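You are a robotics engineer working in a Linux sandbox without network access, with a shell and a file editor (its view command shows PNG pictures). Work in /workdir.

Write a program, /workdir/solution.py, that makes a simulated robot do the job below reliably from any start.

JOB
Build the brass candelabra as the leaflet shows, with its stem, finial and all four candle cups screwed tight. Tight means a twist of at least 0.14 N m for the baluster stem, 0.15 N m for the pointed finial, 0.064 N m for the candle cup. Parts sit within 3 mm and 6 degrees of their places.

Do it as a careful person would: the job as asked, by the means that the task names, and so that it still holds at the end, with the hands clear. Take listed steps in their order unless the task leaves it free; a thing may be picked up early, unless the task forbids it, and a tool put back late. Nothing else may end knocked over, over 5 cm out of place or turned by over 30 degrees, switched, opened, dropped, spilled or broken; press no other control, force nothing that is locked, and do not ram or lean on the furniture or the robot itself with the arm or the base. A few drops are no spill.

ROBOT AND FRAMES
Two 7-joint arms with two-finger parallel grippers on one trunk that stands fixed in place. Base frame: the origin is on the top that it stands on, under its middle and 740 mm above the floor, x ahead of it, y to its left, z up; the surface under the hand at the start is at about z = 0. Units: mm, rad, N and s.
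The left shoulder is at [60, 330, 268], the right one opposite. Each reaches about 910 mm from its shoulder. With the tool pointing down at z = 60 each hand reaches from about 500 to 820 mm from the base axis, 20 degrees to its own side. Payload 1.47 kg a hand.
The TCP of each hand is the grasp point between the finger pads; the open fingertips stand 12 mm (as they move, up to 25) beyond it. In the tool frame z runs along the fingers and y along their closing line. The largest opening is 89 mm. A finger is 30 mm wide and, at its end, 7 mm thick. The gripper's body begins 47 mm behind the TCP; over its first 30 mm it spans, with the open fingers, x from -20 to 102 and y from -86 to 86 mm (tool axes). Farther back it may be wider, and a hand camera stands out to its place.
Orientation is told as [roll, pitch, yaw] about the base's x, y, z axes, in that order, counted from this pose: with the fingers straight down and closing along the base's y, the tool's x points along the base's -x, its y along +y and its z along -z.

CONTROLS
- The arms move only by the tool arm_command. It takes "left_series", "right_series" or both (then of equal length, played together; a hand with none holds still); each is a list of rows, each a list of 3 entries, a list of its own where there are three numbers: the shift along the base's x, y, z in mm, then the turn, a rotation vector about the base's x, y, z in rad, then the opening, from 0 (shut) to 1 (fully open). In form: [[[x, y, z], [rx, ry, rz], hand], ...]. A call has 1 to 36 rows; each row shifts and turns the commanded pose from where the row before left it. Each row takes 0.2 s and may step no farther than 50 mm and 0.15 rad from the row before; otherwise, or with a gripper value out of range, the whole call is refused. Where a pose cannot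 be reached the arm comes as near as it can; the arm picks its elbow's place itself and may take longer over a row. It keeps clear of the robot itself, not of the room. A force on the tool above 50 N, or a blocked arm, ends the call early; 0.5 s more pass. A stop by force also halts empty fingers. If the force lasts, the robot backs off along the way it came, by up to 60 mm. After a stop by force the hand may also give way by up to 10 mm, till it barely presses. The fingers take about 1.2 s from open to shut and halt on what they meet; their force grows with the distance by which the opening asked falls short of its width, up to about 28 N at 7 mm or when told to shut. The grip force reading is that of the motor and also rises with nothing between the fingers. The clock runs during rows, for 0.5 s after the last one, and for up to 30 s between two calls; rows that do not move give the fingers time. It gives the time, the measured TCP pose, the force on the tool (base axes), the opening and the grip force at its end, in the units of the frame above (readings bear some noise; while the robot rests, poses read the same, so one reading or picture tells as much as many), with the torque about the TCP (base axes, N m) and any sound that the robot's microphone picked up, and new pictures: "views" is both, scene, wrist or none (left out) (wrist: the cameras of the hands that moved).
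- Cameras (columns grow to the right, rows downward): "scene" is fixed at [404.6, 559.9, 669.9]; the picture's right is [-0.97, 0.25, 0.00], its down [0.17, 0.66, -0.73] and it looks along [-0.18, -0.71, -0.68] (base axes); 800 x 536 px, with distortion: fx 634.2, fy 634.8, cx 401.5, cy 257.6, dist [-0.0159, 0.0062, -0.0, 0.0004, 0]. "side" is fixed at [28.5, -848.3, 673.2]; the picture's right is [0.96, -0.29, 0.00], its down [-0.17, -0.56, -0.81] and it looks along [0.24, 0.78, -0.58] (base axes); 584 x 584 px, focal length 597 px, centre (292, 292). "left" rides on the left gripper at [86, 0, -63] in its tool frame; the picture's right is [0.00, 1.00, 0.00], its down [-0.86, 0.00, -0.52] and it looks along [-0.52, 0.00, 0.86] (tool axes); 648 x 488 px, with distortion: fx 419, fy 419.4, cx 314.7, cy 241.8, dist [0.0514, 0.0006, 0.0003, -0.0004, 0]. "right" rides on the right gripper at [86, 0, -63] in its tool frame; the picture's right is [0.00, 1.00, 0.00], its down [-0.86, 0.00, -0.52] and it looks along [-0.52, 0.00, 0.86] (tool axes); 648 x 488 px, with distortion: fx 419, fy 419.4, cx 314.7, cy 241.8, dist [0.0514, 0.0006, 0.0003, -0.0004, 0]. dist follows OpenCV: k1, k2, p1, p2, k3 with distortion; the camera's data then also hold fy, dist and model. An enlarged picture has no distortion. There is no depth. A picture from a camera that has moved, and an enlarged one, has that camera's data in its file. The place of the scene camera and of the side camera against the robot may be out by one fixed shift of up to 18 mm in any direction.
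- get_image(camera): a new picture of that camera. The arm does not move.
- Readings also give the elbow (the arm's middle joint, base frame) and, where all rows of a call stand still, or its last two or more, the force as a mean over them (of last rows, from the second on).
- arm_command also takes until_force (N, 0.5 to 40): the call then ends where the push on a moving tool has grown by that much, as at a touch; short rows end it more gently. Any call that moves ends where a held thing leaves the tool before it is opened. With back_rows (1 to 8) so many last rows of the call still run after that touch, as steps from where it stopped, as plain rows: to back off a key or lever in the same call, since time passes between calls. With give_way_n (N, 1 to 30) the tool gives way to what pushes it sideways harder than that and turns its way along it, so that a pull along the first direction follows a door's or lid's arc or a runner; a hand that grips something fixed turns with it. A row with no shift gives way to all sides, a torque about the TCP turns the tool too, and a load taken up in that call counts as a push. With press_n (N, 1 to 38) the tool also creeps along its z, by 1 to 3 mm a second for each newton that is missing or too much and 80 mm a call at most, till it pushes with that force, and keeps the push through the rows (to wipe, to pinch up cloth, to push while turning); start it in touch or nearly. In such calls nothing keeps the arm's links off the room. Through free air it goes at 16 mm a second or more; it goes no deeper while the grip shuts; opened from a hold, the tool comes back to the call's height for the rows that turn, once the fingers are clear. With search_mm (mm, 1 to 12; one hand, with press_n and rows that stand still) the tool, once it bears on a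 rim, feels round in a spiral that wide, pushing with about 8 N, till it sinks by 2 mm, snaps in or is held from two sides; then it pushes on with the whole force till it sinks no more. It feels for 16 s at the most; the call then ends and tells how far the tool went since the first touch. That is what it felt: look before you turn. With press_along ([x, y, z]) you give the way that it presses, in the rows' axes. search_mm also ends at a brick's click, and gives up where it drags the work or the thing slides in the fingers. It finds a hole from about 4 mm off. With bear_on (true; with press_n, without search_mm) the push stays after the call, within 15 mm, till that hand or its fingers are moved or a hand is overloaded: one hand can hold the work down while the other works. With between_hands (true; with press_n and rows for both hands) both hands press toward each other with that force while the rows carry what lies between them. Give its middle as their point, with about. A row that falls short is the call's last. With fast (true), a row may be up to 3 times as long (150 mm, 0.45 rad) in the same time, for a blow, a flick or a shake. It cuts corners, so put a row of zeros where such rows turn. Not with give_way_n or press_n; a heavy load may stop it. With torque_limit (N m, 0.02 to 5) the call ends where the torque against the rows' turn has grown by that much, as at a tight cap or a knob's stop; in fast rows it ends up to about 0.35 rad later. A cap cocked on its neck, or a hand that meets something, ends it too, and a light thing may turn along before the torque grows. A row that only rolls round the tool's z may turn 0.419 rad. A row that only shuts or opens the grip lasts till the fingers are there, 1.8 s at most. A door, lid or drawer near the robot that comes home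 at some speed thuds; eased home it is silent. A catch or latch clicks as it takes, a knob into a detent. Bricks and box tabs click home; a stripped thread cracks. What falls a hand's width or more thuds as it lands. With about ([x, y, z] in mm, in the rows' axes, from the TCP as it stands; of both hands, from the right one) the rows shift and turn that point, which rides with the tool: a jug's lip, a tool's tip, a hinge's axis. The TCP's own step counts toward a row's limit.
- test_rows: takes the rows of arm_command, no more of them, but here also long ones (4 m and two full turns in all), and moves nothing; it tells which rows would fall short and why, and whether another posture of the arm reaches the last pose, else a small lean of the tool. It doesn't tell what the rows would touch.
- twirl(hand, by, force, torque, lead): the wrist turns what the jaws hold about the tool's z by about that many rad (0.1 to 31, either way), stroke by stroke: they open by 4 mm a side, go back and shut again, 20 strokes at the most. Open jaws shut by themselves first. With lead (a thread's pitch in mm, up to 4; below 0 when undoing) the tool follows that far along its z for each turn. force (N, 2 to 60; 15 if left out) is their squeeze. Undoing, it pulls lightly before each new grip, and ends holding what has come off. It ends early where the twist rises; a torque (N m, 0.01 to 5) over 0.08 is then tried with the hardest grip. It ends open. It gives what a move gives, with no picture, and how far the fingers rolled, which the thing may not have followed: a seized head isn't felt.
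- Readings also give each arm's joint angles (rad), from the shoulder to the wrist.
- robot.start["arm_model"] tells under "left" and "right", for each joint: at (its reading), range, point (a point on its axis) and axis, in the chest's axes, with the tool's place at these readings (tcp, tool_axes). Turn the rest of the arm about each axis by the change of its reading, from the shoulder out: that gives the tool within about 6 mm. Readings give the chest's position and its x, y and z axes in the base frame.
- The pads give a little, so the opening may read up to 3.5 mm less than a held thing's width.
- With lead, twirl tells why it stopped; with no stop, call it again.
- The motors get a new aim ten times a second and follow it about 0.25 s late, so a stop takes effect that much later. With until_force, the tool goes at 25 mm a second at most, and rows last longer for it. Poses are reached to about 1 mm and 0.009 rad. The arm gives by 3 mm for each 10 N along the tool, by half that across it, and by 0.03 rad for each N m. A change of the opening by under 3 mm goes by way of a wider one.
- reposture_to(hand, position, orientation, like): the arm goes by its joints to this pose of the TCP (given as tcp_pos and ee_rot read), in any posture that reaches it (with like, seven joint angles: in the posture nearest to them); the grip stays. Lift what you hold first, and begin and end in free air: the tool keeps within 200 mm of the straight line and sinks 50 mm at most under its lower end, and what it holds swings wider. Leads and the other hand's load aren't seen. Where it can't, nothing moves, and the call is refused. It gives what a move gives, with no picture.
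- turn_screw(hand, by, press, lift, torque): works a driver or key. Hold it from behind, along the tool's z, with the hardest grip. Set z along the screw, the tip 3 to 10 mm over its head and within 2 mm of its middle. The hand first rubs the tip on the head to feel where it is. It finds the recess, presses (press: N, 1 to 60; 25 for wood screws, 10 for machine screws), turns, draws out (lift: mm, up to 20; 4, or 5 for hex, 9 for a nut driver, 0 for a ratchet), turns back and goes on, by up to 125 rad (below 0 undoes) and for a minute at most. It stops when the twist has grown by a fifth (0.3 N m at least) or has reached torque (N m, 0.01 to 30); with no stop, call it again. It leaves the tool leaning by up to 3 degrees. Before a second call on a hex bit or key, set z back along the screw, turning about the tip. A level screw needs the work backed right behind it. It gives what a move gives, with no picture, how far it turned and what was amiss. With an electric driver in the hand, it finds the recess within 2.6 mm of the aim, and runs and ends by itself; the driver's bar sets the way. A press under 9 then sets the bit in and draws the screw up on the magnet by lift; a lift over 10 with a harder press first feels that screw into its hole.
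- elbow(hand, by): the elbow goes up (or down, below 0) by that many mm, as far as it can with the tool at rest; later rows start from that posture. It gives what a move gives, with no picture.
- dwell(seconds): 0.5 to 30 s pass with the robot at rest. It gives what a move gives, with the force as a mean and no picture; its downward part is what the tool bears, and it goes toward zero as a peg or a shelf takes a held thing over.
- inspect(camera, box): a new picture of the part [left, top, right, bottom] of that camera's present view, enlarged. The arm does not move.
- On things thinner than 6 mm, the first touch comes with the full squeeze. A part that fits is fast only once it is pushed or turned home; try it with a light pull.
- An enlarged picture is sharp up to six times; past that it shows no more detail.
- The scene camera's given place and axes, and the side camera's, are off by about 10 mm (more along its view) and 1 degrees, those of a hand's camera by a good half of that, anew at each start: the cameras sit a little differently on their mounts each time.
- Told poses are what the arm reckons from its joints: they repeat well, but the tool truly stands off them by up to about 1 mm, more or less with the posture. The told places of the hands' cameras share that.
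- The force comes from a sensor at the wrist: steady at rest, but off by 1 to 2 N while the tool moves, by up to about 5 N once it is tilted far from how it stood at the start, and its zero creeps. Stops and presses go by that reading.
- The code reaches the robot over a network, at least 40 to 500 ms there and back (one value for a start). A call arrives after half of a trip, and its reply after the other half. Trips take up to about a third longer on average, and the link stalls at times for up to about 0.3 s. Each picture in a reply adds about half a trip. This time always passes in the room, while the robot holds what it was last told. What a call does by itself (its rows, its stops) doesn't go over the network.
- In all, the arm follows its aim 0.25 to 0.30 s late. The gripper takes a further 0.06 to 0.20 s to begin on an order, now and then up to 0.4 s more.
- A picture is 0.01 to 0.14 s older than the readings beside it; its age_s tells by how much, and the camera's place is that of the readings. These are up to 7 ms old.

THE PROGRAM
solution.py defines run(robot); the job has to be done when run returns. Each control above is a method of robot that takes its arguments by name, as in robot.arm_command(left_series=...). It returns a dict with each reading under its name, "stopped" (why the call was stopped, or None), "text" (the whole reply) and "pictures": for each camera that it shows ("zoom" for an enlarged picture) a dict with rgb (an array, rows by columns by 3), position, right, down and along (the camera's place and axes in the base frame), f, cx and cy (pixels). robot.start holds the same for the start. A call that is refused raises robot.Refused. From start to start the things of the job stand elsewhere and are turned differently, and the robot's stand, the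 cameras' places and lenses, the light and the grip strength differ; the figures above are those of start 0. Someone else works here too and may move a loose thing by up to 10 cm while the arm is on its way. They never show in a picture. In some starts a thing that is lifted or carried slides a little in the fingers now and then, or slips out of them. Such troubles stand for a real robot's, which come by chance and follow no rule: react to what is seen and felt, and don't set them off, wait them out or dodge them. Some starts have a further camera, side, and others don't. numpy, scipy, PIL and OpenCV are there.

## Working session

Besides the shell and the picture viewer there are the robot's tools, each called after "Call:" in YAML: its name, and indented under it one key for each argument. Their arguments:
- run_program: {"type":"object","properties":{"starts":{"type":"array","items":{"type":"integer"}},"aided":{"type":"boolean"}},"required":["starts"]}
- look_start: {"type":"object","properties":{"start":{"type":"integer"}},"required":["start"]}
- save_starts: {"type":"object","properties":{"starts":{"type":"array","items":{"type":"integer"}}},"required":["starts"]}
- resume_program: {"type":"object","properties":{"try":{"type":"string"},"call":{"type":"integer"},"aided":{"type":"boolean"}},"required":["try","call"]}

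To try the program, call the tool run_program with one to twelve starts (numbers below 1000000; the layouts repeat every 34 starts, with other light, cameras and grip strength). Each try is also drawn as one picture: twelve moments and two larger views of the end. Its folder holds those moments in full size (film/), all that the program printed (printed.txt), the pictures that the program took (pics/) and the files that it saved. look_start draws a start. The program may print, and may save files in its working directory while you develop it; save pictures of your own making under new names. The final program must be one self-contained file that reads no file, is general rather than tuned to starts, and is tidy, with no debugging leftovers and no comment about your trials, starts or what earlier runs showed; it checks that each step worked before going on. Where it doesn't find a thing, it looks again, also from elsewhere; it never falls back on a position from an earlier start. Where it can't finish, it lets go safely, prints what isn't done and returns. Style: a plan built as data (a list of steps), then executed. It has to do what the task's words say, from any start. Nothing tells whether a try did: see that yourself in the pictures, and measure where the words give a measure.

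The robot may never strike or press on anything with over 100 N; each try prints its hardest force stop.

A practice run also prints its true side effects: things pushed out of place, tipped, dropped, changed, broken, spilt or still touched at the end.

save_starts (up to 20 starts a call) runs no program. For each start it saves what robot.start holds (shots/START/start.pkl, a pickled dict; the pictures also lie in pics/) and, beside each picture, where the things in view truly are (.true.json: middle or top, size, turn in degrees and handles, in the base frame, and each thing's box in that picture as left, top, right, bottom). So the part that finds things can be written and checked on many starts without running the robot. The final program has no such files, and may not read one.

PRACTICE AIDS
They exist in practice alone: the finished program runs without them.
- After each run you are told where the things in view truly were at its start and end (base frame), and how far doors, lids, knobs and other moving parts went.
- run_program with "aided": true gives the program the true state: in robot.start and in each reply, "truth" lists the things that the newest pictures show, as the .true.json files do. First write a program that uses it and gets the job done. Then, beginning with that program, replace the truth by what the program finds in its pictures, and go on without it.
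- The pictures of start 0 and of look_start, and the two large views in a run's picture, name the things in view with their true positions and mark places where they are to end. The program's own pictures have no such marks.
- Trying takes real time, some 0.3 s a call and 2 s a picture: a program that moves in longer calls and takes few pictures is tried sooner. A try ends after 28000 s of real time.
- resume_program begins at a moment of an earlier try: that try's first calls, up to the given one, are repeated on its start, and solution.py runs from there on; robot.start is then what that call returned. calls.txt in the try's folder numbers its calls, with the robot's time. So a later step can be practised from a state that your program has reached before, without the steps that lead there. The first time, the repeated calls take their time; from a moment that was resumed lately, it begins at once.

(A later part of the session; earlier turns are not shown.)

View /workdir/runs/020_start214/film.png

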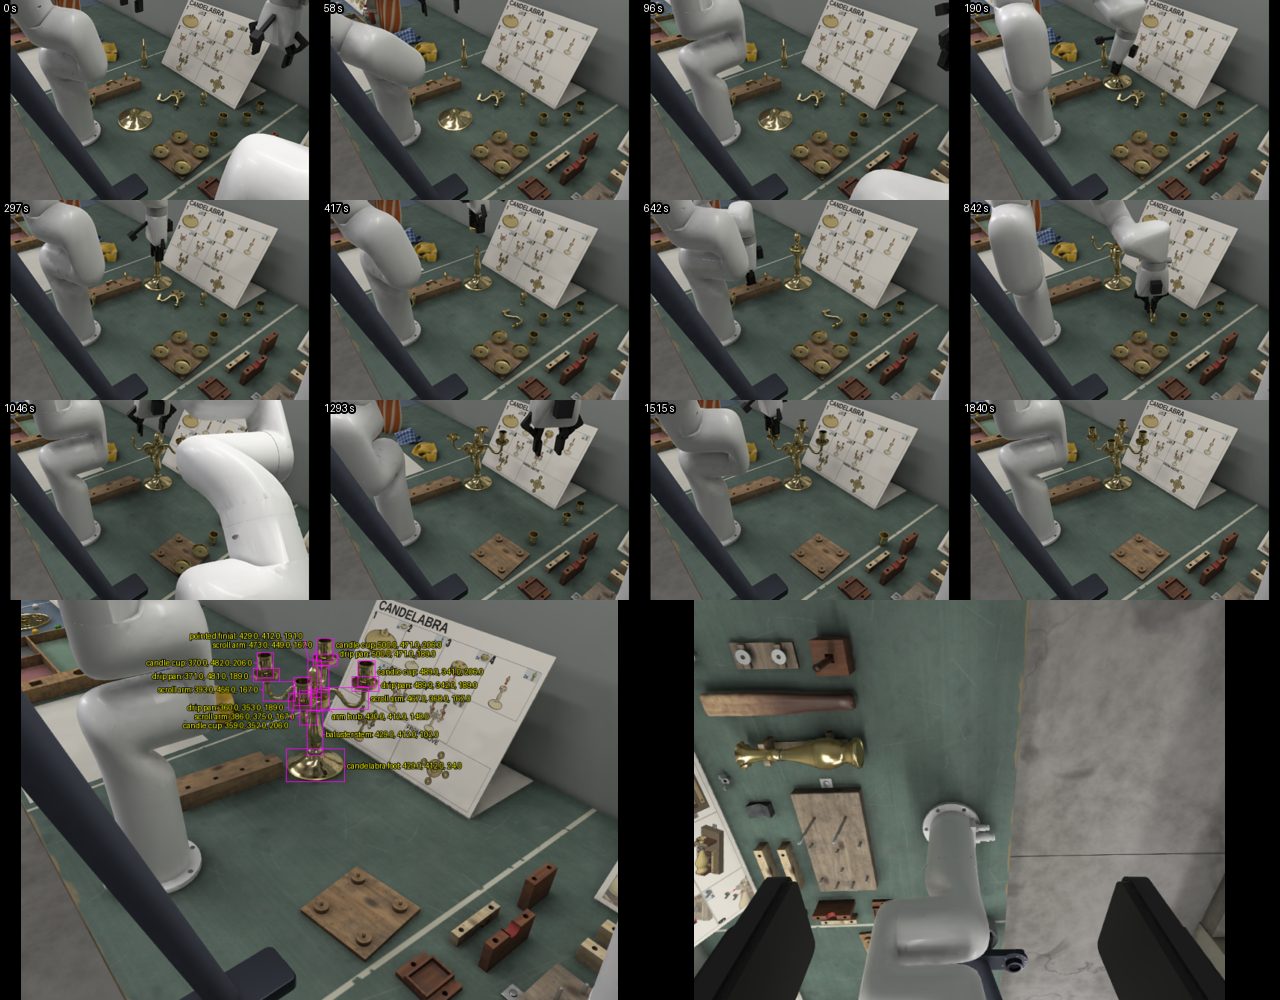

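```bash
cd /workdir && cp -r src dev/src_020 && cat src/a_head.py src/l_build.py
```

```text
"""Builds the brass candelabra: finds its parts with the hand cameras, then follows the leaflet."""
import contextlib
import copy
import heapq
import itertools
from collections.abc import Callable
from dataclasses import dataclass

import cv2
import numpy as np
from scipy import ndimage
from scipy.interpolate import CubicSpline
from scipy.optimize import least_squares
from scipy.spatial import cKDTree
from scipy.spatial.transform import Rotation

cv2.setNumThreads(1)

# ---------------------------------------------------------------- poses (mm, rad; 4 x 4 matrices)

X, Y, Z = np.eye(3)
TOOL_DOWN = np.diag([-1.0, 1.0, -1.0])


def pose(position=(0, 0, 0), rotation=np.eye(3)):
    result = np.eye(4)
    result[:3, :3], result[:3, 3] = rotation, position
    return result


def turn(vector):
    return Rotation.from_rotvec(vector).as_matrix()


def rotation_vector(matrix):
    return Rotation.from_matrix(matrix).as_rotvec()


def inverse(frame):
    return pose(-frame[:3, :3].T @ frame[:3, 3], frame[:3, :3].T)


def apply(frame, points):
    return points @ frame[:3, :3].T + frame[:3, 3]


def shifted(frame, shift):
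    return pose(frame[:3, 3] + shift, frame[:3, :3])


def turned(frame, vector, about):
    rotation = turn(vector)
    return pose(about + rotation @ (frame[:3, 3] - about), rotation @ frame[:3, :3])


def tool_down(position, yaw):
    """The tool pointing down, its camera looking towards the bearing `yaw`."""
    return pose(position, turn(yaw * Z) @ TOOL_DOWN)


def unit(vectors):
    return vectors / (np.linalg.norm(vectors, axis=-1, keepdims=True) + 1e-12)


def length(vector):
    return float(np.linalg.norm(vector))


def apart(places, place):
    """Distances on the table, heights left aside."""
    return np.linalg.norm(np.asarray(places)[..., :2] - np.asarray(place)[..., :2], axis=-1)


def bearing(vector):
    return float(np.arctan2(vector[1], vector[0]))


def angle(first, second):
    return float(np.arccos(np.clip(unit(first) @ unit(second), -1, 1)))


def nearest_rotation(matrix):
    u, _, vt = np.linalg.svd(matrix)
    return u @ vt


def grid(*axes):
    return np.stack(np.meshgrid(*axes, indexing="ij"), -1).astype(np.float32)



# ---------------------------------------------------------------- building

@dataclass(frozen=True)
class Joint:
    """How a part joins its host."""
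    host: str
    seats: list  # the part's poses in the host's frame
    depth: float  # how far it goes down over the stud or into the hole
    pitch: float = 0.0
    turns: float = 0.0
    twist: float = 0.0  # N m that count as tight
    press: float = 0.0  # N with which the foot is held down meanwhile
    pushes: tuple = ((4, 0), (5, 0), (7, 0), (9, 0))  # the force of each push home, and by how much the part is rocked before it


JOINTS = {
    "stem": Joint("foot", [pose(33.7 * Z)], 14.3, pitch=1.25, turns=4.6, twist=0.14, press=6),
    "hub": Joint("stem", [pose(105.2 * Z)], 29.8),
    "finial": Joint("hub", [pose(18 * Z)], 11.8, pitch=1.0, turns=5.8, twist=0.15, press=6),
    "arm": Joint("hub", [pose(HOLE_CIRCLE * quarter @ X + Z, quarter) for quarter in QUARTERS], 17.0,
                 pushes=((4, 0), (5, 0), (7, -0.035), (9, 0), (12, -0.025), (12, 0.095), (16, -0.035))),
    "pan": Joint("arm", [pose((ARM_REACH, 0, 46))], 12.0),
    "cup": Joint("pan", [pose(1.3 * Z)], 10.7, pitch=1.0, turns=3.0, twist=0.064, press=3),
}
TIPS = (HOLE_CIRCLE + ARM_REACH) * np.array([quarter @ X for quarter in QUARTERS])
IN_THE_WAY = {"stem": 0, "hub": 90, "finial": 90, "arm": 135, "pan": 160, "cup": 160}  # nearer to the site, a part would be shut in
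PROBES = [np.zeros(3)] + [radius * turn(Z * (k + 0.3) * 2 * np.pi / count) @ X for radius, count in ((1.2, 5), (2.4, 9)) for k in range(count)]


class Builder(Handler):
    """The steps of the plan."""

    def site_costs(self, places):
        """How much trouble it would be to build at each place."""
        tips = places[:, None, None] + np.array([TIPS @ turn(Z * by).T for by in STEPS_ROUND[:6]])[..., :2]
        costs = cramped(tips).sum(2).min(1) + 8 * ramp(150 - self.ground.at(self.ground.elbow_room, places), 0, 40)
        for part in self.loose():
            if part.kind != "foot":
                beyond = {"pan": 90, "cup": 90, "arm": 45}.get(part.kind, 0)
                costs += np.min([ramp(apart(places, hand.chain.shoulder) + beyond, 610, 660)
                                 + (not 200 < apart(part.centre, hand.chain.shoulder) < 700) for hand in self.hands], 0)
                costs += (1.5 if part.kind == "arm" else 1) * (apart(places, part.centre) < IN_THE_WAY[part.kind])
        return costs

    def choose_site(self):
        """Takes the foot's own place for the site, unless another one is clearly better."""
        foot, places = self.the("foot"), self.ground.places[::3, ::3].reshape(-1, 2)
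        places = places[(self.ground.at(self.ground.room, places) > 66) & (apart(places, foot.centre) < 400)]
        places = np.r_[[foot.centre[:2]], places]
        crowd = sum(cKDTree(part.skin[:, :2]).query(places)[0] < 68 for part in self.loose() if part is not foot)
        costs, lifted = self.site_costs(places), Goal(spun(pose(foot.frame[:3, 3] + 60 * Z)), lambda grasp, tools: 0)
        carried = np.any([(apart(places, hand.chain.shoulder) < HEAVY_REACH - 20)
                          & bool(self.planner(foot).transfer([hand], foot, lifted)) for hand in self.hands], 0)
        costs[1:] += (1.5 + apart(places, foot.centre) / 200 + crowd + 50 * ~carried)[1:]
        costs[1:] += sum(3 * (apart(places[1:], miss[:3, 3]) < 70) for miss in self.misses)
        costs[0] += 100 * (foot.tilt > 0.1)
        self.site = places[costs.argmin()]
        note("SITE", foot.centre, costs[0], self.site, costs.min())  # DEV

    def clear_site(self):
        """Sets aside the parts that the candelabra would shut in."""
        moves = apart(self.the("foot").centre, self.site) > 5
        for part in sorted(self.loose(), key=lambda part: -part.centre[2]):
            if part.kind != "foot" and (apart(part.centre, self.site) < IN_THE_WAY[part.kind]
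                                        or moves and apart(part.skin, self.site).min() < 68):
                self.uncover(part)
                self.set_aside(part)

    def stand_foot(self):
        """Brings the foot to the site, or to another one if it cannot be taken there."""
        foot = self.the("foot")
        for _ in range(5):
            if foot.mounted or apart(foot.centre, self.site) < 5:
                break
            self.uncover(foot)
            goal = Goal(spun(pose((*self.site, 0))), lambda grasp, tools: only(lean_of(tools) < 1.1))
            if hand := self.plan_and_pick(foot, goal):
                target = pose((*self.site, 0), upended(foot.frame, Z))
                self.lower_and_release(hand, target if self.carry_low(hand, target) else self.carry(hand, goal).goal)
                break
            self.misses.append(goal.frames[0])
            self.choose_site()
            self.clear_site()
        foot.mounted, self.site = True, foot.centre[:2]

    def the(self, kind):
        """The part of a kind that is to be dealt with next."""
        parts = self.loose(kind) or self.mounted(kind)[:COUNTS[kind] == 1]
        if not parts:
            raise Lost(f"no {kind} is to be seen")
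        return min(parts, key=lambda part: (self.troubles(part), 0 if self.site is None else apart(part.centre, self.site)))

    def seats(self, kind):
        """The hosts of the parts of this kind, each with the pose that such a part is to have."""
        return [(host, host.frame @ seat) for host in self.mounted(JOINTS[kind].host) for seat in JOINTS[kind].seats]

    def free_seats(self, kind):
        return [(host, seat) for host, seat in self.seats(kind)
                if all(apart(part.frame[:3, 3], seat[:3, 3]) > 12 for part in self.mounted(kind))]

    def seat_of(self, part):
        seat = min((seat for _, seat in self.seats(part.kind)), key=lambda seat: apart(seat[:3, 3], part.frame[:3, 3]))
        return pose(seat[:3, 3], upended(seat if part.kind == "arm" else part.frame, Z))

    def seat_goal(self, kind):
        joint, frames = JOINTS[kind], [pose(seat[:3, 3], upended(seat, Z)) for _, seat in self.free_seats(kind)]
        frames = frames if kind == "arm" else [frame for seat in frames for frame in spun(seat)]
        costs = np.array([cramped(apply(frame, TIPS)).sum() if kind == "hub" else 0 for frame in frames])
        lean = 0.15 if joint.pitch or kind == "arm" else 0.9
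        return Goal(frames, lambda grasp, tools: only((grasp.pinch.use == "fit") & (lean_of(tools) < lean)), costs - costs.min(), joint.depth)

    def locate_host(self, hand, host, point):
        """Looks closely at a part of the candelabra, and lets the others follow what is seen."""
        views = self.look(hand, (point + host.centre) / 2, 0.55 * host.shape.span + 14)
        slack = (4, 4, 2, 1.5, 1.5, 4) if host.kind == "arm" else (4, 4, 1.5, 0.1, 0.1, 10)
        seen = self.refit(host, views, slack, reach=(8, 4, 2, 1))
        if seen.support < FOUND:
            raise Lost(f"the {host.kind} is not where it was")
        if host.kind in ("arm", "pan"):
            axis, tip = self.mounted("hub")[0].centre, JOINTS["pan"].seats[0][:3, 3] * (host.kind == "arm")
            self.move_candelabra(by=bearing(turn(-Z * bearing(apply(host.frame, tip) - axis)) @ (apply(seen.frame, tip) - axis)))
        self.move_candelabra((seen.frame - host.frame)[:3, 3] * [1, 1, 0])
        if host.kind == "hub":
            by = bearing(host.frame[:3, :3].T @ seen.frame[:3, 0])
            self.move_candelabra(by=(by + np.pi / 4) % (np.pi / 2) - np.pi / 4)
            seen.frame[:3, :3] = host.frame[:3, :3]
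        host.frame = seen.frame

    def insert(self, hand, goal):
        """Brings the part in the hand over its stud or into its hole, as far as it goes without turning."""
        part, joint = hand.held, JOINTS[hand.held.kind]
        aim = self.carry(hand, goal).goal[:3, 3]

        def nearest_seat():
            return min(self.free_seats(part.kind), key=lambda entry: apart(entry[1][:3, 3], aim))

        for probes in (PROBES[:6], PROBES):
            self.locate_host(hand, nearest_seat()[0], aim)
            seat = nearest_seat()[1]
            seat = pose(seat[:3, 3], upended(seat if part.kind == "arm" else part.frame, Z))
            end = seat @ inverse(hand.hold)
            crowding = self.planner(part).crowding(end, float(hand.gap), needed=(0, 1))
            if np.isinf(crowding + goal.tool_costs(self.grasp_of(hand)).min()):
                raise Setback(f"the {part.kind} cannot be fitted as it is held")
            hand.go(shifted(end, (joint.depth + 15) * Z), step=20)
            for probe in probes:
                if self.sink(hand, shifted(end, probe), joint):
                    part.mounted = True
                    return
            hand.go(shifted(end, (joint.depth + 55) * Z), step=15, settle=1)
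            self.check_grasp(hand)
        raise Setback(f"the {part.kind} does not go on")

    def sink(self, hand, end, joint):
        """Lowers the part towards its seat, giving way where it rubs and rocking it where it wedges; tells whether it got there."""
        start = shifted(end, (joint.depth + 2.5) * Z)
        hand.go(shifted(hand.tool, max(0, (start - hand.tool)[2, 3]) * Z), start, step=5, settle=1)
        hand.go(start, settle=2)
        rest, stop = hand.force, joint.pitch * joint.turns
        for guard, rock in joint.pushes:
            if rock:
                peg = hand.held.frame
                hand.command(rows_through([hand.tool, turned(hand.tool, rock * peg[:3, 1], apply(peg, 3 * Z))], 1) + [Hand.STILL])
            aside = GIVE * (hand.force - rest) * [1, 1, 0]
            hand.command([(aside, np.zeros(3))] + [(-1.5 * Z, np.zeros(3))] * int((hand.tool - end)[2, 3] / 1.5 + 3), until_force=guard)
            left = (hand.tool - end)[2, 3]
            note("SINK", left.round(1), hand.force - rest, (hand.tool - end)[:2, 3])  # DEV
            if left < stop + 2 or (left > joint.depth - 2.5 and guard > 4):
                break
        return left < stop + 3

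    def screw(self, hand, part, turns):
        """Turns the part in the hand by about so many turns and on till it is tight, then lets go."""
        joint, turned_by, top = JOINTS[part.kind], 0.0, hand.tool[2, 3]
        hand.held, part.checked = None, False
        while not part.tight and turned_by < (joint.turns + 2.5) * 2 * np.pi:
            if hand.roll_room(1) < 1.2:
                self.regrip(hand, hand.roll_room(-1) - 0.35, top - joint.pitch * min(turns, turned_by / (2 * np.pi)))
            free_run = (turns - 0.35) * 2 * np.pi - turned_by
            by = min(hand.roll_room(1) - 0.35, free_run if free_run > 0.4 else 3)
            ran = hand.roll(by, step=0.41 if free_run > 0.4 else 0.1, axis=-Z, press_n=4, torque_limit=joint.twist + 0.02)
            turned_by += by
            note("STROKE", round(turned_by / 2 / np.pi, 2), hand.tool[:3, 3], hand.force, hand.torque)  # DEV
            if not ran:
                self.regrip(hand, max(0.2, 2 - hand.roll_room(1)), top - joint.pitch * min(turns, turned_by / (2 * np.pi)))
                part.tight = self.tighten(hand, joint)
        hand.set_gap(hand.pinch.width + 14)
        if not part.tight:
            raise Setback(f"the {part.kind} does not get tight")

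    def regrip(self, hand, back, height):
        """Opens the fingers, rolls back and shuts them again at this height."""
        hand.set_gap(hand.pinch.width + 10)
        hand.roll(-back, axis=-Z, lift=height + 1 - hand.tool[2, 3])
        rest = hand.force
        hand.set_gap(0)
        if abs(hand.gap - hand.pinch.width) > 4.5:
            hand.set_gap(hand.pinch.width + 14)
            raise Setback("the part is no longer between the fingers")
        hand.command([(GIVE * (hand.force - rest) * [1, 1, 0], np.zeros(3))])

    def tighten(self, hand, joint):
        """Turns on in small steps till the twist stays well above what is asked; tells whether it did."""
        rest, twists, aim = hand.torque[2], [0.0], 2 * joint.twist
        hand.command([Hand.STILL] * 4, press_n=joint.press)
        for _ in range(20):
            by = np.clip((aim - twists[-1]) / 3, 0.025, 0.07) if twists[-1] < aim else 0
            hand.command([(np.zeros(3), -Z * by), Hand.STILL, Hand.STILL])
            twists.append(hand.torque[2] - rest)
            note("TWIST", round(twists[-1], 2), hand.force)  # DEV
            if min(twists[-2:]) > 0.85 * aim or min(twists[-4:]) > joint.twist + 0.04:
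                return True
        return np.median(twists[-6:]) > joint.twist + 0.02

    def check_seat(self, hand, part):
        """Looks whether a part that has been let go sits as it should; if it is off its seat, it counts as loose again."""
        joint, seat = JOINTS[part.kind], self.seat_of(part)
        views = self.look(hand, apply(seat, part.shape.middle), 0.55 * part.shape.span + 18)
        slack, fits = (4, 4, 3, 2, 2, 4 if part.kind == "arm" else 10), []
        for share in (0, 0.5, 1):
            part.frame = shifted(seat, share * joint.depth * Z)
            fits.append(self.refit(part, views, slack, reach=(6, 3, 1.5, 1)))
        seen = max(fits, key=lambda seen: seen.support)
        off = (seen.frame - seat)[:3, 3]
        note("SEAT", part.kind, off, round(np.degrees(seen.tilt), 1), round(seen.support, 2))  # DEV
        part.frame = seen.frame if seen.support > FOUND else seat
        if seen.support > FOUND and abs(off[2] - 0.5) < 2.7 + (joint.depth if joint.pitch else 0) and seen.tilt < 0.09:
            part.tight &= off[2] < 3
            if part.kind in ("stem", "hub", "finial"):
                part.frame = pose(seat[:3, 3] + off[2] * Z * (off[2] > 3), upended(seen.frame, Z))
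                self.move_candelabra(off * [1, 1, 0])
        elif not part.tight:
            part.mounted = False
            raise (Setback if seen.support > FOUND else Lost)(f"the {part.kind} does not sit in its place")
        part.checked = True

    def back_off(self, hand, part):
        hand.go(shifted(hand.tool, (JOINTS[part.kind].depth + 55) * Z), step=15, settle=1)
        self.check_seat(hand, part)

    def mount(self, kind, count):
        """Puts a part on the candelabra, so that it has so many of that kind, and screws it tight if it has a thread."""
        joint = JOINTS[kind]
        if len(self.mounted(kind)) < count:
            part, goal = self.the(kind), self.seat_goal(kind)
            if self.mounted("finial") and not self.routes_from_above(part, goal):
                self.turn_candelabra()
                raise Lost(f"no seat of a {kind} was in reach, so the candelabra has been turned")
            hand = self.take(part, goal)
            self.insert(hand, goal)
            if joint.pitch and lean_of(hand.tool) < 0.05 and apart(hand.tool[:3, 3], part.frame[:3, 3]) < 2.5:
                self.screw(hand, part, joint.turns)
            else:
                hand.let_go(self.grasp_of(hand).gap)
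            self.back_off(hand, part)
        for part in self.mounted(kind):
            if not part.checked or (joint.pitch and not part.tight):
                self.revisit(part)

    def routes_from_above(self, part, goal):
        """The routes by which an upright hand could bring a part to the goal, cheapest first, each with its grasp."""
        pinch = PINCHES[part.kind][0]
        grasps = [Grasp(tool, pinch) for tool in spun(pinch.from_above())[::12 if pinch.closing else 24]]
        routes = [(self.planner(part).bring(hand, part, grasp, goal), grasp) for hand in self.hands for grasp in grasps]
        return sorted((entry for entry in routes if entry[0]), key=lambda entry: entry[0].cost)

    def approach(self, part):
        """Brings an empty hand over a part on the candelabra and checks its seat; gives the hand and the pose to grip it in."""
        goal = Goal(spun(pose(self.seat_of(part)[:3, 3])), lambda grasp, tools: 0, depth=JOINTS[part.kind].depth)
        for route, grasp in self.routes_from_above(part, goal):
            route.hand.opening = grasp.gap / FULL_GAP
            if self.enter(route):
                self.check_seat(route.hand, part)
                return route.hand, pose(part.frame[:3, 3], route.goal[:3, :3]) @ grasp.tool
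        if part.kind == "cup":
            self.turn_candelabra()
        raise Lost(f"there was no way to the {part.kind}")

    def revisit(self, part):
        """Goes back to a part on the candelabra, to check its seat and to turn it till it is tight."""
        joint, (hand, end) = JOINTS[part.kind], self.approach(part)
        if joint.pitch and not part.tight:
            self.grip(hand, part, end, PINCHES[part.kind][0])
            self.screw(hand, part, max(0, (part.frame - self.seat_of(part))[2, 3] / joint.pitch - 1.5))
            self.back_off(hand, part)
            if not part.tight:
                raise Setback(f"the {part.kind} is not screwed home")

    def turn_candelabra(self, by=0.7):
        """Turns the whole candelabra by its finial, the way that tightens that, taking some of its weight off the table."""
        finial = self.the("finial")
        hand, end = self.approach(finial)
        self.grip(hand, finial, end, PINCHES["finial"][0])
        hand.held = None
        self.regrip(hand, max(0.1, by + 0.4 - hand.roll_room(1)), end[2, 3])
        hand.command([Hand.STILL] * 12 + [(np.zeros(3), -Z * by / 14)] * 14, press_n=14, press_along=Z.tolist())
        self.move_candelabra(by=-by / 2)  # the pads may have slipped; the next survey tells the rest
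        hand.set_gap(hand.pinch.width + 14)

    def free_hands(self):
        """Sets down what the hands hold and takes them up."""
        for hand in sorted(self.hands, key=lambda hand: hand.presents):
            if hand.held:
                hand.presents = False
                self.set_down(hand)
            elif hand.opening == 0:
                hand.set_gap(hand.gap + 14)
            self.rise(hand)

    def withdraw(self):
        for hand in self.hands:
            self.park(hand)

    def give_up(self):
        """Lowers what is still held till it touches something, lets it go, and takes the hands out of the way."""
        for hand in self.hands:
            with contextlib.suppress(Setback, self.robot.Refused):
                if hand.held:
                    hand.move(shifted(hand.tool, -hand.held.skin[:, 2].min() * Z), step=5, guard=6)
                    hand.let_go(hand.gap + 14)
                self.park(hand)

    def perform(self, action, *arguments):
        """Does one step of the plan, starting it anew after a setback; tells whether it is done."""
        for attempt in range(1, TRIES + 1):
            try:
                self.free_hands()
                if self.stale and action not in ("make_room", "withdraw"):
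                    self.take_stock()
                getattr(self, action)(*arguments)
                return True
            except (Setback, self.robot.Refused) as setback:
                print(f"{action}{arguments}: {setback}")
                note("SETBACK", action, arguments, setback)  # DEV
                self.stale |= isinstance(setback, Lost) or attempt % 4 == 0
                if attempt % 5 == 0:
                    self.dead_ends.clear()
                    self.phantoms.clear()
        return False


TRIES = 14
PLAN = [
    ("make_room",),
    ("choose_site",),
    ("clear_site",),
    ("stand_foot",),
    ("mount", "stem", 1),
    ("mount", "hub", 1),
    ("mount", "finial", 1),
    *[("mount", kind, count) for kind in ("arm", "pan", "cup") for count in (1, 2, 3, 4)],
    ("withdraw",),
]


def run(robot):
    builder = Builder(robot)
    for number, step in enumerate(PLAN):
        note("STEP", step)  # DEV
        if not builder.perform(*step):
            if not builder.perform("withdraw"):
                builder.give_up()
            print("Not done:", *PLAN[number:-1])
            return
    print("The candelabra is built.")
```

```bash
cd /workdir && cat src/h_hand.py src/k_handle.py
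```

```text
# ---------------------------------------------------------------- one arm with its gripper and camera

FULL_GAP = 89.0
HEAVY, HEAVY_REACH = "foot", 740  # the part that is near the arm's payload, and how far from the shoulder it is carried


class Setback(Exception):
    """A step did not work out, and may be tried again."""


class Lost(Setback):
    """Things are not where they were taken to be, and have to be looked for anew."""


def fingertip(gap):
    """How far the fingertips stand beyond the TCP."""
    return np.interp(gap, (0, 30, 48, 56, 70, 89), (25, 24.5, 22.5, 21.5, 18, 12))


def gripper_boxes(gap):
    """Boxes (lowest and highest corners) that hold the gripper, in the tool's frame folded onto y > 0; the fingers come first."""
    pad, tip = gap / 2, fingertip(gap)
    return np.float32([[(-15, pad, tip - 8), (15, pad + 8, tip)], [(-16, pad, tip - 44), (16, pad + 14, tip - 8)],
                       [(-15, pad, -35), (15, pad + 26, tip - 44)], [(-15, 8, -75), (15, 55 + 0.35 * gap, -35)],
                       [(-22, -1, -80), (22, 54, -45)], [(-38, -1, -165), (38, 54, -80)], [(-42, -1, -260), (42, 42, -165)],
                       [(72, -1, -104), (112, 17, -60)], [(36, -1, -130), (80, 16, -88)], [(-58, -1, -125), (-33, 16, -79)]])


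def gripper_points(gap, spacing, boxes=slice(None)):
    """Points all through some of the gripper's boxes."""
    points = np.concatenate([grid(*(np.linspace(a, b, int((b - a) / spacing) + 2) for a, b in zip(low, high))).reshape(-1, 3)
                             for low, high in gripper_boxes(gap)[boxes]])
    return np.concatenate([points, points * [1, -1, 1]])


def lowest_points(tool, gap):
    """The heights of the lowest point of the fingers, as they shut from this gap, and of the rest of the gripper."""
    boxes = gripper_boxes(gap)[:8]
    boxes[0, 1, 2] = fingertip(max(gap - 14, 0))
    heights = tool[2, 3] + (boxes * [tool[2, 0], -abs(tool[2, 1]), tool[2, 2]]).min(1).sum(1)
    return heights[:2].min(), heights[2:].min()


def between(start, end, count):
    """Poses evenly spaced from one pose (left out) to another."""
    shares = np.arange(1, count + 1)[:, None] / count
    frames = np.tile(np.eye(4), (count, 1, 1))
    frames[:, :3, 3] = start[:3, 3] + shares * (end - start)[:3, 3]
    frames[:, :3, :3] = turn(shares * rotation_vector(end[:3, :3] @ start[:3, :3].T)) @ start[:3, :3]
    return frames


def rows_through(frames, step):
    rows = []
    for start, end in itertools.pairwise(frames):
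        shift, twist = (end - start)[:3, 3], rotation_vector(end[:3, :3] @ start[:3, :3].T)
        count = int(max(length(shift) / step, length(twist) / 0.14)) + 1
        rows += [(shift / count, twist / count)] * count
    return rows


class Hand:
    STILL = (np.zeros(3), np.zeros(3))

    def __init__(self, robot, side):
        self.robot, self.side, self.outward = robot, side, 1 if side == "left" else -1
        self.chain, self.lens = Chain(robot.start, side), Lens()
        self.opening, self.parked, self.presents = 1.0, False, False
        self.held, self.hold, self.pinch = None, None, None  # the part in the fingers, its pose in the tool's frame, and where it is held
        self.way_out = []  # the places by which the hand came down
        self.read(robot.start)

    def read(self, reply):
        position, angles, self.force, self.torque, self.gap, self.joints = (
            np.array(reply[f"{self.side}_{name}"], float)
            for name in ("tcp_pos", "ee_rot", "force", "wrist_torque", "finger_gap", "joint angles"))
        self.tool = pose(position, Rotation.from_euler("xyz", angles).as_matrix() @ TOOL_DOWN)
        self.stopped = reply.get("stopped")
        if self.held:
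            self.held.frame = self.tool @ self.hold
        trace(self, reply)  # DEV

    def series(self, rows):
        return {f"{self.side}_series": [[shift.tolist(), twist.tolist(), self.opening] for shift, twist in rows]}

    def command(self, rows, **options):
        """Plays the rows (shift, turn); tells whether they ran to their end."""
        self.parked = False
        for first in range(0, len(rows), 36):
            self.read(self.robot.arm_command(**self.series(rows[first:first + 36]), **options))
            self.check_hold()
            if self.stopped:
                return False
        return True

    def check_hold(self):
        stopped = self.stopped
        if self.held and stopped and "changed by" not in stopped and "torque" not in stopped:
            self.read(self.robot.dwell(seconds=1.2))
            self.stopped = stopped
        if self.held and self.gap < 2.5:
            kind, self.held, self.presents = self.held.kind, None, False
            raise Lost(f"the {kind} has slipped out of the fingers")

    def move(self, *frames, step=45.0, guard=None, settle=0):
        """Goes through the poses in straight lines; with a guard (N), a touch ends the move. Tells whether it arrived."""
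        options = {"until_force": guard} if guard else {}
        step = min(step, 25) if self.held and self.held.kind == HEAVY else step
        ran = self.command(rows_through([self.tool, *frames], step) + [self.STILL] * settle, **options)
        if ran and not self.is_at(frames[-1]):
            ran = self.command(rows_through([self.tool, frames[-1]], 5) + [self.STILL], until_force=guard or 6)
        return ran and self.is_at(frames[-1])

    def go(self, *frames, **options):
        if not self.move(*frames, **options):
            raise Setback(f"the {self.side} hand did not get there ({self.stopped or 'out of reach'})")

    def is_at(self, frame):
        return length((frame - self.tool)[:3, 3]) < 4 and length(rotation_vector(frame[:3, :3] @ self.tool[:3, :3].T)) < 0.04

    def can_move(self, *frames):
        rows = rows_through([self.tool, *frames], 45)
        if len(rows) > 36:
            rows = [((end - start)[:3, 3], rotation_vector(end[:3, :3] @ start[:3, :3].T))
                    for start, end in itertools.pairwise([self.tool, *frames])]
        text = self.robot.test_rows(**self.series(rows))["text"]
        note("test", text[:200])  # DEV
        return "fall short" not in text

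    def swing(self, frame, joints):
        """Goes to a pose by the joints; tells whether it arrived."""
        self.parked = False
        angles = Rotation.from_matrix(frame[:3, :3] @ TOOL_DOWN).as_euler("xyz")
        try:
            self.read(self.robot.reposture_to(hand=self.side, position=frame[:3, 3].tolist(), orientation=angles.tolist(),
                                              like=joints.tolist()))
        except self.robot.Refused as refusal:
            note("refused", refusal)  # DEV
            return False
        self.check_hold()
        return self.is_at(frame)

    def set_gap(self, gap):
        self.opening = float(np.clip(gap / FULL_GAP, 0, 1))
        self.command([self.STILL])

    def let_go(self, gap):
        self.held, self.presents = None, False
        self.set_gap(gap)

    def roll(self, by, step=0.41, axis=None, lift=None, **options):
        """Rolls the tool about its z or another axis, rising by `lift` first."""
        axis, count = self.tool[:3, 2] if axis is None else axis, int(abs(by) / step) + 1
        rise = [] if lift is None else [(lift * Z, np.zeros(3))]
        return self.command(rise + [(np.zeros(3), axis * by / count)] * count + [self.STILL], **options)

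    def roll_room(self, way):
        """How far the last joint can roll the tool about its z (way 1) or back (way -1)."""
        _, _, axes = self.chain.forward(self.joints[None])
        way *= np.sign(axes[0, 6] @ self.tool[:3, 2])
        return float(self.chain.limits[1, 6] - way * self.joints[6])

    def view(self, point=None, radius=None):
        """A picture of the hand's camera, enlarged round a point if one is given."""
        if point is None:
            return View(self.robot.get_image(camera=self.side)["pictures"][self.side], self.lens, self.tool[:3, 3])
        whole = self.robot.start["pictures"][self.side]
        local, size = apply(inverse(self.tool @ CAMERA_ON_TOOL @ self.lens.mount), point), np.array(whole["rgb"].shape[1::-1])
        middle = local[:2] / max(local[2], 1) * whole["f"] + (whole["cx"], whole["cy"])
        half = size / 2 * np.clip(2 * radius * whole["f"] / max(local[2], 1) / size[1], 1 / 6, 1)
        middle = np.clip(middle, half, size - half)
        box = np.round([*(middle - half), *(middle + half)]).astype(int).tolist()
        return View(self.robot.inspect(camera=self.side, box=box)["pictures"]["zoom"], self.lens, self.tool[:3, 3])

    def surface(self, spacing, boxes=slice(None)):
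        return apply(self.tool, gripper_points(float(self.gap), spacing, boxes))


# ---------------------------------------------------------------- picking up, carrying and setting down

MEETING_POINT = np.array([370.0, 0.0, 335.0])
CLEAR_OF_SITE = 190.0
GIVE = np.array([0.15, 0.15, 0.3])  # mm for each N


def spun(frame):
    """A pose in every turn about its own z."""
    return [frame @ pose(rotation=turn(Z * by)) for by in STEPS_ROUND]


def upended(frame, axis, own=Z):
    """The rotation of a pose, tipped the shortest way till its z, or another line of its own, lies along the axis."""
    line = frame[:3, :3] @ own
    return turn(unit(np.cross(line, axis)) * angle(line, axis)) @ frame[:3, :3]


def cramped(places):
    """The cost of working over places, for their nearness to the robot."""
    return sum(5 * ramp((220 if post[1] else 205) - apart(places, post), 0, 50) for post in POSTS)


def slid(part, pivot, axes, view):
    """A held part as one view shows it. That tells little of distances, so a slide counts the less, the less it is a fall."""
    slack = (0.5 + 2 * abs(axes[2, 0]), 0.3, 3, 0.7, 2, 1)

    def seen_from(guess, reach=(4, 2, 1)):
        return Part(part.kind, *fit(part.shape, guess, [view], slack, axes, reach, play=0.2))

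    def likelihood(guess):
        shift = guess.centre - part.centre
        return guess.support / (1 + 0.07 * max(0, shift[2]) + 0.04 * length(shift[:2]))

    seen = seen_from(part.frame)
    if seen.support > 2.3 * FOUND:
        return seen
    slides = itertools.product((-8, -4, 0, 4, 8), (-10, -5, 0, 5, 10, 15, 20), (-0.45, -0.3, -0.15, 0, 0.15, 0.3, 0.45))
    rough = [seen_from(shifted(turned(part.frame, by * axes[:, 1], pivot), axes @ (x, 0, z)), (4,)) for x, z, by in slides]
    other = max((seen_from(guess.frame) for guess in sorted(rough, key=likelihood)[-16:]), key=likelihood)
    return other if likelihood(other) > 1.25 * likelihood(seen) else seen


class Handler(Bench):
    """Moves loose parts about."""

    def pick(self, transfer):
        """Takes a part up; tells whether that could be done as planned."""
        part, grasp, hand = transfer.part, transfer.grasp, transfer.fetch.hand
        note("PICK", describe(transfer))  # DEV
        hand.opening = grasp.gap / FULL_GAP
        if not self.enter(transfer.fetch):
            return False
        planned = part.frame
        self.locate(hand, part)
        end = (part.frame if part.kind == "arm" else pose(part.frame[:3, 3], upended(planned, part.frame[:3, 2]))) @ grasp.tool
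        back = excess_depth(end, grasp.gap)
        if back > 2 or np.isinf(self.planner(part, self.giver()).crowding(backed_off(end, back), grasp.gap - 2)):
            note("TOO NEAR", back)  # DEV
            return False
        self.grip(hand, part, backed_off(end, back), grasp.pinch)
        giver = self.other(hand)
        if giver.presents:
            giver.let_go(giver.pinch.width + 9)
            giver.go(backed_off(giver.tool, 80), step=20)
            giver.way_out = []
        hand.go(shifted(hand.tool, 20 * Z), step=5)
        return True

    def grip(self, hand, part, end, pinch):
        """Goes the last of the way to a grasp, or till the fingertips touch just short of it, and shuts the fingers on the part."""
        near, rest = hand.move(backed_off(end, 35), guard=8, settle=1), hand.force
        arrived = near and (hand.move(end, step=6, guard=7) or hand.move(end, step=2, guard=7))
        if not hand.is_at(end):
            self.misses.append(end)
            raise Setback(f"the hand met something on its way to the {part.kind}")
        pressing = max(0, (rest - hand.force) @ end[:3, 2])
        if arrived and pressing < 2.5:
            hand.move(end, settle=1)
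        else:
            note("TOUCH", pressing, (end - hand.tool)[:3, 3])  # DEV
            hand.command([(-(0.7 + GIVE[2] * pressing) * end[:3, 2], np.zeros(3)), Hand.STILL])
        hand.set_gap(0)
        if not (max(2.5, pinch.width - 4.5) < hand.gap < pinch.width + (3 if pinch.use == "fit" else 4.5)):
            self.misses.append(end)
            note("GAP", hand.gap)  # DEV
            hand.set_gap(max(hand.gap, pinch.width) + 12)
            raise Setback(f"the fingers did not shut on the {part.kind}")
        off = apply(inverse(end), hand.tool[:3, 3]) * [1, 0, 1]
        hand.held, hand.hold, hand.pinch = part, shifted(inverse(end) @ part.frame, -off), pinch

    def check_grasp(self, hand):
        """Looks how the part sits in the fingers, where it may have slid or turned."""
        part, axes = hand.held, hand.tool[:3, :3]
        view = self.shot(hand, part.centre - 8 * Z, 0.5 * part.shape.span + 22)
        seen = slid(part, apply(part.frame, np.array(hand.pinch.point, float)), axes, view)
        record(part, seen, [view], "hold", axes)  # DEV
        moved = (seen.skin - part.skin) @ axes * [1, 1, 0.6]
        if seen.support > FOUND and np.linalg.norm(moved, axis=1).max() > (3 if part.kind == "arm" else 2):
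            hand.hold, part.frame = inverse(hand.tool) @ seen.frame, seen.frame

    def grasp_of(self, hand):
        return Grasp(inverse(hand.hold), hand.pinch)

    def carry(self, hand, goal):
        """Brings the part in the hand to the hover over the goal; gives the route."""
        for _ in range(5):
            route = self.planner(hand.held).bring(hand, hand.held, self.grasp_of(hand), goal)
            if not route:
                break
            note("BRING", describe(route))  # DEV
            if self.enter(route):
                self.check_grasp(hand)
                return route
        raise Setback(f"there is no way to bring the {hand.held.kind} there")

    def carry_low(self, hand, target):
        """Carries the part in the hand over a place, just above what lies between; tells whether there was such a way."""
        part = hand.held
        planner, load = self.planner(part), apply(hand.hold, part.shape.skin)
        for height in (20, 40, 65, 95):
            way = [shifted(frame, (height - frame[2, 3]) * Z) @ inverse(hand.hold) for frame in (part.frame, target)]
            if planner.follow(hand, *way, hand.joints, float(hand.gap), load)[1] < 9 and hand.can_move(*way):
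                hand.way_out = []
                hand.go(*way, step=15)
                self.check_grasp(hand)
                return True
        return False

    def rests(self, part):
        """The rotations in which a part may be set down, each with a cost; last of all, as it hangs from an upright tool."""
        rests = [(np.eye(3), 0)]
        if part.kind == "arm":
            rests += [(upended(np.eye(4), Z, unit(side * Y + 0.14 * Z)), 3) for side in (1, -1)]
        elif part.tilt > 0.3:
            rests += [(upended(part.frame, X) if part.kind == "cup" and part.tilt > 2.2 else part.frame[:3, :3], 8)]
        return rests + [(TOOL_DOWN @ hand.hold[:3, :3], 15) for hand in self.hands if hand.held is part]

    def free_spots(self, part):
        """Flat, open places away from the site and from where a part is, with room at its top for a leaning hand if it lies."""
        places, radius = self.ground.places[::5, ::5].reshape(-1, 2), part.shape.skin[:, :2].std(0).max() * 1.7
        others = cKDTree(np.concatenate([other.skin[:, :2] for other in self.parts if other is not part] + [[(-1e3, 0)]]))
        space, room = others.query(places)[0] - radius, self.ground.at(self.ground.room, places) - radius
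        costs = (cramped(places) + cramped(places - [30, 0]) + 2 * ramp(60 - space, 0, 45) + ramp(35 - room, 0, 25)
                 + 3 * ramp(170 - self.ground.at(self.ground.elbow_room, places), 0, 80) + apart(places, part.centre) / 1000
                 + 2 * ramp(CLEAR_OF_SITE + radius + 15 - apart(places, self.site), 0, 40) + 2 * ramp(places[:, 0], 480, 560)
                 + sum(0.8 * ramp(apart(places, hand.chain.shoulder), 580, 680) for hand in self.hands)
                 + sum(2 * (apart(places, miss[:3, 3]) < 70) for miss in self.misses) + (apart(places, part.centre) < 60))
        costs[(space < 15) | (room < 8) | (apart(places, self.site) < CLEAR_OF_SITE - 25 + radius)] = 100
        spots, frames, frame_costs = [], [], []
        for hand in [hand for hand in self.hands if hand.held is part] or self.hands:
            left = costs + 100 * (apart(places, hand.chain.shoulder) > 700)
            for _ in range(3):
                spots.append(left.argmin())
                left[apart(places, places[spots[-1]]) < 120] = 1000
        for spot, (rotation, extra) in itertools.product(set(spots), self.rests(part)):
            lowest = (part.shape.points @ rotation[2]).min()
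            resting = pose(-np.r_[(rotation @ part.shape.middle)[:2], lowest - 1.5 * (extra > 0)], rotation)
            for frame in spun(pose((*places[spot], 0)))[::2]:
                beyond = apply(frame @ resting, np.outer((70, 110, 150), Z))[:, :2]
                tight = ramp(60 - np.minimum(others.query(beyond)[0], self.ground.at(self.ground.room, beyond)), 0, 60).sum()
                frames.append(frame @ resting)
                frame_costs.append(costs[spot] + extra + tight * (extra > 4))
        may_topple = np.array([part.kind == "arm" and frame[2, 2] > 0.99 for frame in frames])
        return Goal(frames, lambda grasp, tools: only(lean_of(tools) < 1.1) + 3 * may_topple * (grasp.pinch.closing != FLANKS),
                    np.array(frame_costs))

    def lower_and_release(self, hand, frame):
        """Sets the part in the hand down on the table, in this pose."""
        part = hand.held
        end = frame @ inverse(hand.hold)
        hand.go(shifted(end, 25 * Z), settle=1)
        hand.move(shifted(end, 5 * Z), step=4, guard=6)
        for _ in range(3):
            hand.move(shifted(end, -5 * Z), step=1.5, guard=4)
            if hand.tool[2, 3] < end[2, 3] + 2.5:
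                break
        hand.let_go(hand.pinch.width + 12)
        part.frame = shifted(part.frame, -part.skin[:, 2].min() * Z)
        self.rise(hand)

    def set_down(self, hand):
        goal = self.free_spots(hand.held)
        try:
            frame = self.carry(hand, goal).goal
        except Setback:
            self.misses += goal.frames[::12]
            raise
        self.lower_and_release(hand, frame)

    def troubles(self, part):
        """How often things have gone wrong with a part where it is."""
        return sum(apart(miss[:3, 3], part.centre) < part.shape.span / 2 + 5 for miss in self.misses)

    def plan_and_pick(self, part, goal, hands=None):
        """Picks a part up so that it can be brought to the goal; gives the hand, or None."""
        for _ in range(5):
            transfer = self.planner(part, self.giver()).transfer(hands or self.hands, part, goal, self.planner(part))
            if not transfer:
                break
            if self.pick(transfer):
                return transfer.fetch.hand
        return None

    def set_aside(self, part):
        """Moves a part to a free spot; tells whether that was possible."""
        hand = self.plan_and_pick(part, self.free_spots(part)) if self.troubles(part) < 4 else None
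        if hand:
            self.set_down(hand)
        return hand is not None

    def meeting(self, giver, part):
        """Where a hand holds a part out for the other one: an arm upright, by its peg or collar, or an overturned pan from below."""
        takers = [apply(pinch.from_above(), gripper_points(20, 8)) for pinch in PINCHES["arm"][:2]]

        def rate(grasp, tools):
            if giver.held is part:
                cost = 0
            elif grasp.pinch.use != "pass":
                cost = np.inf
            elif part.kind == "arm":
                deep, shallow = (all(box_distances(grasp.tool, grasp.pinch.width, points).min(1) > (4, 6.5)) for points in takers)
                cost = only(shallow) + 2 * (not deep)
            else:
                cost = only(grasp.tool[2, 2] > 0.5)
            return cost + only((tools[:, 1, 2] * giver.outward < -0.55) & (lean_of(tools) < 2.15))

        held_out = pose(MEETING_POINT, turn(X * giver.outward * np.pi / 3 * (part.kind == "pan")))
        return Goal([frame @ pose(-part.shape.middle) for frame in spun(held_out)], rate, depth=-30, lean_weight=0.1)

    def hand_over(self, giver, goal):
        """Passes the part in a hand to the other hand; gives that one."""
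        giver.go(self.carry(giver, self.meeting(giver, giver.held)).goal @ inverse(giver.hold), settle=1)
        giver.presents = True
        if not self.plan_and_pick(giver.held, goal, [self.other(giver)]):
            raise Setback("the other hand cannot take the part over")
        return self.other(giver)

    def neighbours(self, part, within):
        """The loose parts within a distance of this one, the nearest first."""
        tree = cKDTree(part.skin)
        gaps = [(tree.query(other.skin)[0].min(), other) for other in self.loose() if other is not part and other.kind != "foot"]
        return [other for gap, other in sorted(gaps, key=lambda entry: entry[0]) if gap < within]

    def uncover(self, part):
        """Sets aside what leans on a part."""
        for other in self.neighbours(part, 5):
            if other.tilt > max(part.tilt, 0.1) or other.skin[:, 2].min() > part.skin[:, 2].min() + 4:
                self.set_aside(other)

    def ways(self, part, goal):
        """The first moves by which a part may get to the goal, cheapest first: their costs, what follows, and the transfers."""
        planner, ways = self.planner(part), []
        if transfer := planner.transfer(self.hands, part, goal):
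            ways.append((transfer.cost, "fit", transfer))
        if not ways or ways[0][0] > 6:
            if transfer := planner.transfer(self.hands, part, self.free_spots(part)):
                ways.append((transfer.cost + (4 if part.kind == "arm" else 3), "set down", transfer))
            for giver in self.hands if part.kind == "arm" or (part.kind == "pan" and part.tilt > 2) else ():
                if transfer := planner.transfer([giver], part, self.meeting(giver, part)):
                    at_meeting = self.planner(part, [apply(transfer.bring.end, gripper_points(transfer.grasp.pinch.width, 5))])
                    if onward := at_meeting.transfer([self.other(giver)], Part(part.kind, transfer.bring.goal), goal, planner):
                        extra = -8 if part.kind == "pan" else -1 if part.tilt > 0.6 else 4
                        ways.append((transfer.cost + onward.cost + extra, "hand over", transfer))
        return sorted(ways, key=lambda way: way[0])

    def take(self, part, goal):
        """Gets a part into a hand, by a grasp that suits the goal; gives the hand."""
        self.uncover(part)
        relays = 0
        for _ in range(14):
            ways = [way for way in self.ways(part, goal) if relays < 3 or way[1] != "set down"]
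            if (not ways or ways[0][0] > 16) and any(self.set_aside(other) for other in self.neighbours(part, 40)):
                continue
            if not ways:
                break
            _, sequel, transfer = ways[0]
            hand = transfer.fetch.hand
            if self.pick(transfer):
                if sequel != "set down":
                    return hand if sequel == "fit" else self.hand_over(hand, goal)
                self.set_down(hand)
                relays += 1
        self.misses.append(pose(part.centre))
        raise Setback(f"there is no way to take the {part.kind} there")
```

```bash
cd /workdir && cat dev/lg.sh; echo; grep -a -n "TWIST\|STROKE" runs/020_start222/log.txt | sed -n 10,48p | cut -c1-140
```

```text
#!/bin/bash
# lg.sh RUN FROMCALL TOCALL [raw]
f=/workdir/runs/$1/log.txt
python3 - "$f" "$2" "$3" "$4" <<'PY'
import sys,re
f,a,b,raw=sys.argv[1:5]
for l in open(f):
    m=re.match(r'\[(\d+)s c(\d+) r\d+\] (.*)',l)
    if not m: print(l.rstrip()); continue
    t,c,x=m.groups()
    if not int(a)<=int(c)<=int(b) or x.startswith('test every'): continue
    if x.startswith('  .'):
        if not raw: continue
        if raw!='q': x=re.sub(r" q \[[^\]]*?(\S+?) *\]",r" q7 \1",x)
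        x=x.replace(', ',' ').replace('stopped in row','STOP')
    elif not raw and x.startswith(('TWIST','STROKE')): continue
    print(t,'c'+c,re.sub(r' +',' ',x).replace('[ ','[').replace(' ]',']')[:260])
PY

156:[328s c167 r642] TWIST 0.17 [-1.2 -1.9  4. ]
158:[330s c168 r644] TWIST 0.23 [-1.1 -1.8  4.3]
160:[331s c169 r646] TWIST 0.24 [-1.5 -2.6  4.4]
162:[332s c170 r647] TWIST 0.27 [-1.3 -2.3  4.3]
243:[451s c242 r814] STROKE 0.75 [263.4  36.6 217.7] [-1.4 -0.2  3.9] [ 0.03 -0.01  0.  ]
249:[464s c247 r830] STROKE 1.57 [263.3  36.9 216.9] [-1.3 -2.2  2.8] [-0.01 -0.07  0.01]
255:[477s c252 r843] STROKE 2.38 [263.3  36.8 217. ] [-1.7 -2.2  2.6] [ 0.01 -0.04 -0.03]
261:[488s c257 r857] STROKE 3.2 [262.6  36.8 216.1] [-3.5  1.2  4.2] [-0.05  0.01 -0.01]
267:[500s c262 r870] STROKE 4.01 [263.5  37.  214.5] [-2.  -2.   2.8] [ 0.01 -0.03  0.01]
273:[512s c267 r886] STROKE 4.83 [263.6  36.7 215. ] [-1.6 -1.4  3.1] [ 0.01 -0.08 -0.01]
279:[523s c272 r899] STROKE 5.45 [263.4  35.9 213.9] [-2.5 -2.3  4. ] [ 0.02  0.03 -0.01]
281:[527s c273 r906] STROKE 5.68 [263.2  36.8 213.7] [-3.2  2.   4. ] [ 0.01 -0.03 -0.01]
287:[542s c278 r925] STROKE 6.15 [264.   36.1 212.3] [ 0.5 -0.2  0.7] [-0.06 -0.04 -0.18]
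294:[551s c284 r934] TWIST 0.11 [-1.4  2.   5.8]
296:[552s c285 r936] TWIST 0.12 [-0.2  0.8  3.5]
298:[554s c286 r938] TWIST 0.09 [-0.6  0.6  3.6]
300:[555s c287 r940] TWIST 0.15 [0.4 0.6 3.3]
302:[556s c288 r943] TWIST 0.17 [1.1 0.2 3.2]
304:[558s c289 r945] TWIST 0.17 [0.8 0.  3.5]
306:[559s c290 r948] TWIST 0.18 [0.6 0.5 3.6]
308:[561s c291 r950] TWIST 0.16 [ 0.7 -0.1  3.4]
310:[562s c292 r952] TWIST 0.16 [ 1.  -0.1  3.3]
312:[564s c293 r954] TWIST 0.14 [-1.6  1.2  4.5]
314:[565s c294 r955] TWIST 0.14 [-0.9  0.4  4.2]
316:[566s c295 r957] TWIST 0.11 [-0.1 -1.2  3.2]
318:[568s c296 r959] TWIST 0.12 [-0.8  0.8  4.2]
320:[569s c297 r961] TWIST 0.15 [-2.2 -0.6  3.9]
322:[571s c298 r963] TWIST 0.18 [-0.7  0.1  2.8]
324:[572s c299 r965] TWIST 0.2 [-0.7  0.2  3.1]
326:[574s c300 r967] TWIST 0.15 [-0.9  0.   3.3]
328:[575s c301 r969] TWIST 0.17 [-1.6 -0.1  3.3]
330:[576s c302 r971] TWIST 0.17 [-1.3 -0.2  3.2]
332:[578s c303 r973] TWIST 0.13 [-0.8 -0.1  3.1]
808:[1254s c710 r2156] STROKE 0.37 [198.5 -28.4 234.2] [-3.  -3.1  4.1] [-0.05 -0.01 -0.01]
814:[1266s c715 r2186] STROKE 1.17 [199.  -28.1 233.2] [-1.3 -0.9  3.2] [ 0.06 -0.1   0.01]
820:[1278s c720 r2213] STROKE 1.97 [199.2 -28.  234.2] [-1.6 -1.2  3.3] [ 0.05 -0.12  0.  ]
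826:[1290s c725 r2239] STROKE 2.65 [199.1 -28.2 232.9] [-0.6  0.   2.4] [ 0.1  -0.13  0.  ]
828:[1293s c726 r2250] STROKE 2.82 [198.8 -28.4 231.2] [-1.4 -0.5  3.6] [ 0.   -0.04  0.01]
834:[1304s c731 r2273] STROKE 3.3 [198.1 -28.  232.4] [-0.5 -0.7  0.6] [-0.03  0.02 -0.04]
```

```bash
cd /workdir && dev/lg.sh 020_start209 640 660 | cut -c1-230; echo; dev/lg.sh 020_start209 760 775 | cut -c1-230
```

```text
1174 c643 FIT 32 arm at [250.93 62.39 138.82] moved [-0.79 -0.47 -1.67] [1.07 -0.65 0.18] support 0.46
1174 c643 FIT 33 arm at [251.05 62.51 139.14] moved [-0.69 -0.4 -9.92] [1.16 -0.71 0.17] support 0.46
1174 c643 FIT 34 arm at [251.65 60.76 156.15] moved [-0.71 -0.87 -0.34] [-0.51 -0.4 -1.16] support 0.11
1174 c643 SEAT arm [-0.45 0.23 -0.51] 1.4 0.46
1174 c643 STEP ('mount', 'arm', 2)
1176 c644 PICK arm [411. 124. 29.] tilt 0 pinch 0 cost 8.1 fetch r[436. 127. 47.] lean 0 c0.0 bring r[234. 94. 186.] lean 0 c1.1
1197 c653 FIT 35 arm at [448.81 127.86 0.2] moved [0.34 -0.25 -0.04] [-0.01 0.17 -0.03] support 0.39
1206 c656 SETBACK mount ('arm', 2) the hand met something on its way to the arm
1208 c657 PICK arm [216. -88. 29.] tilt 1 pinch 0 cost 1.5 fetch l[239. -99. 47.] lean 1 c0.0 bring l[277. 106. 186.] lean 0 c1.1

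1388 c760 PICK arm [411. 124. 29.] tilt 1 pinch 0 cost 10.4 fetch r[437. 127. 47.] lean 1 c0.0 bring r[288. 63. 186.] lean 0 c1.1
1402 c768 FIT 50 arm at [448.78 127.8 0.36] moved [-0.11 -0.05 0.04] [-0.11 -0.18 0.07] support 0.38
1411 c771 SETBACK mount ('arm', 4) the hand met something on its way to the arm
1414 c772 PICK arm [411. 124. 29.] tilt 0 pinch 5 cost 6.6 fetch r[381. 113. 63.] lean 0 c0.0 bring r[472. -312. 63.] lean 0 c4.2
```

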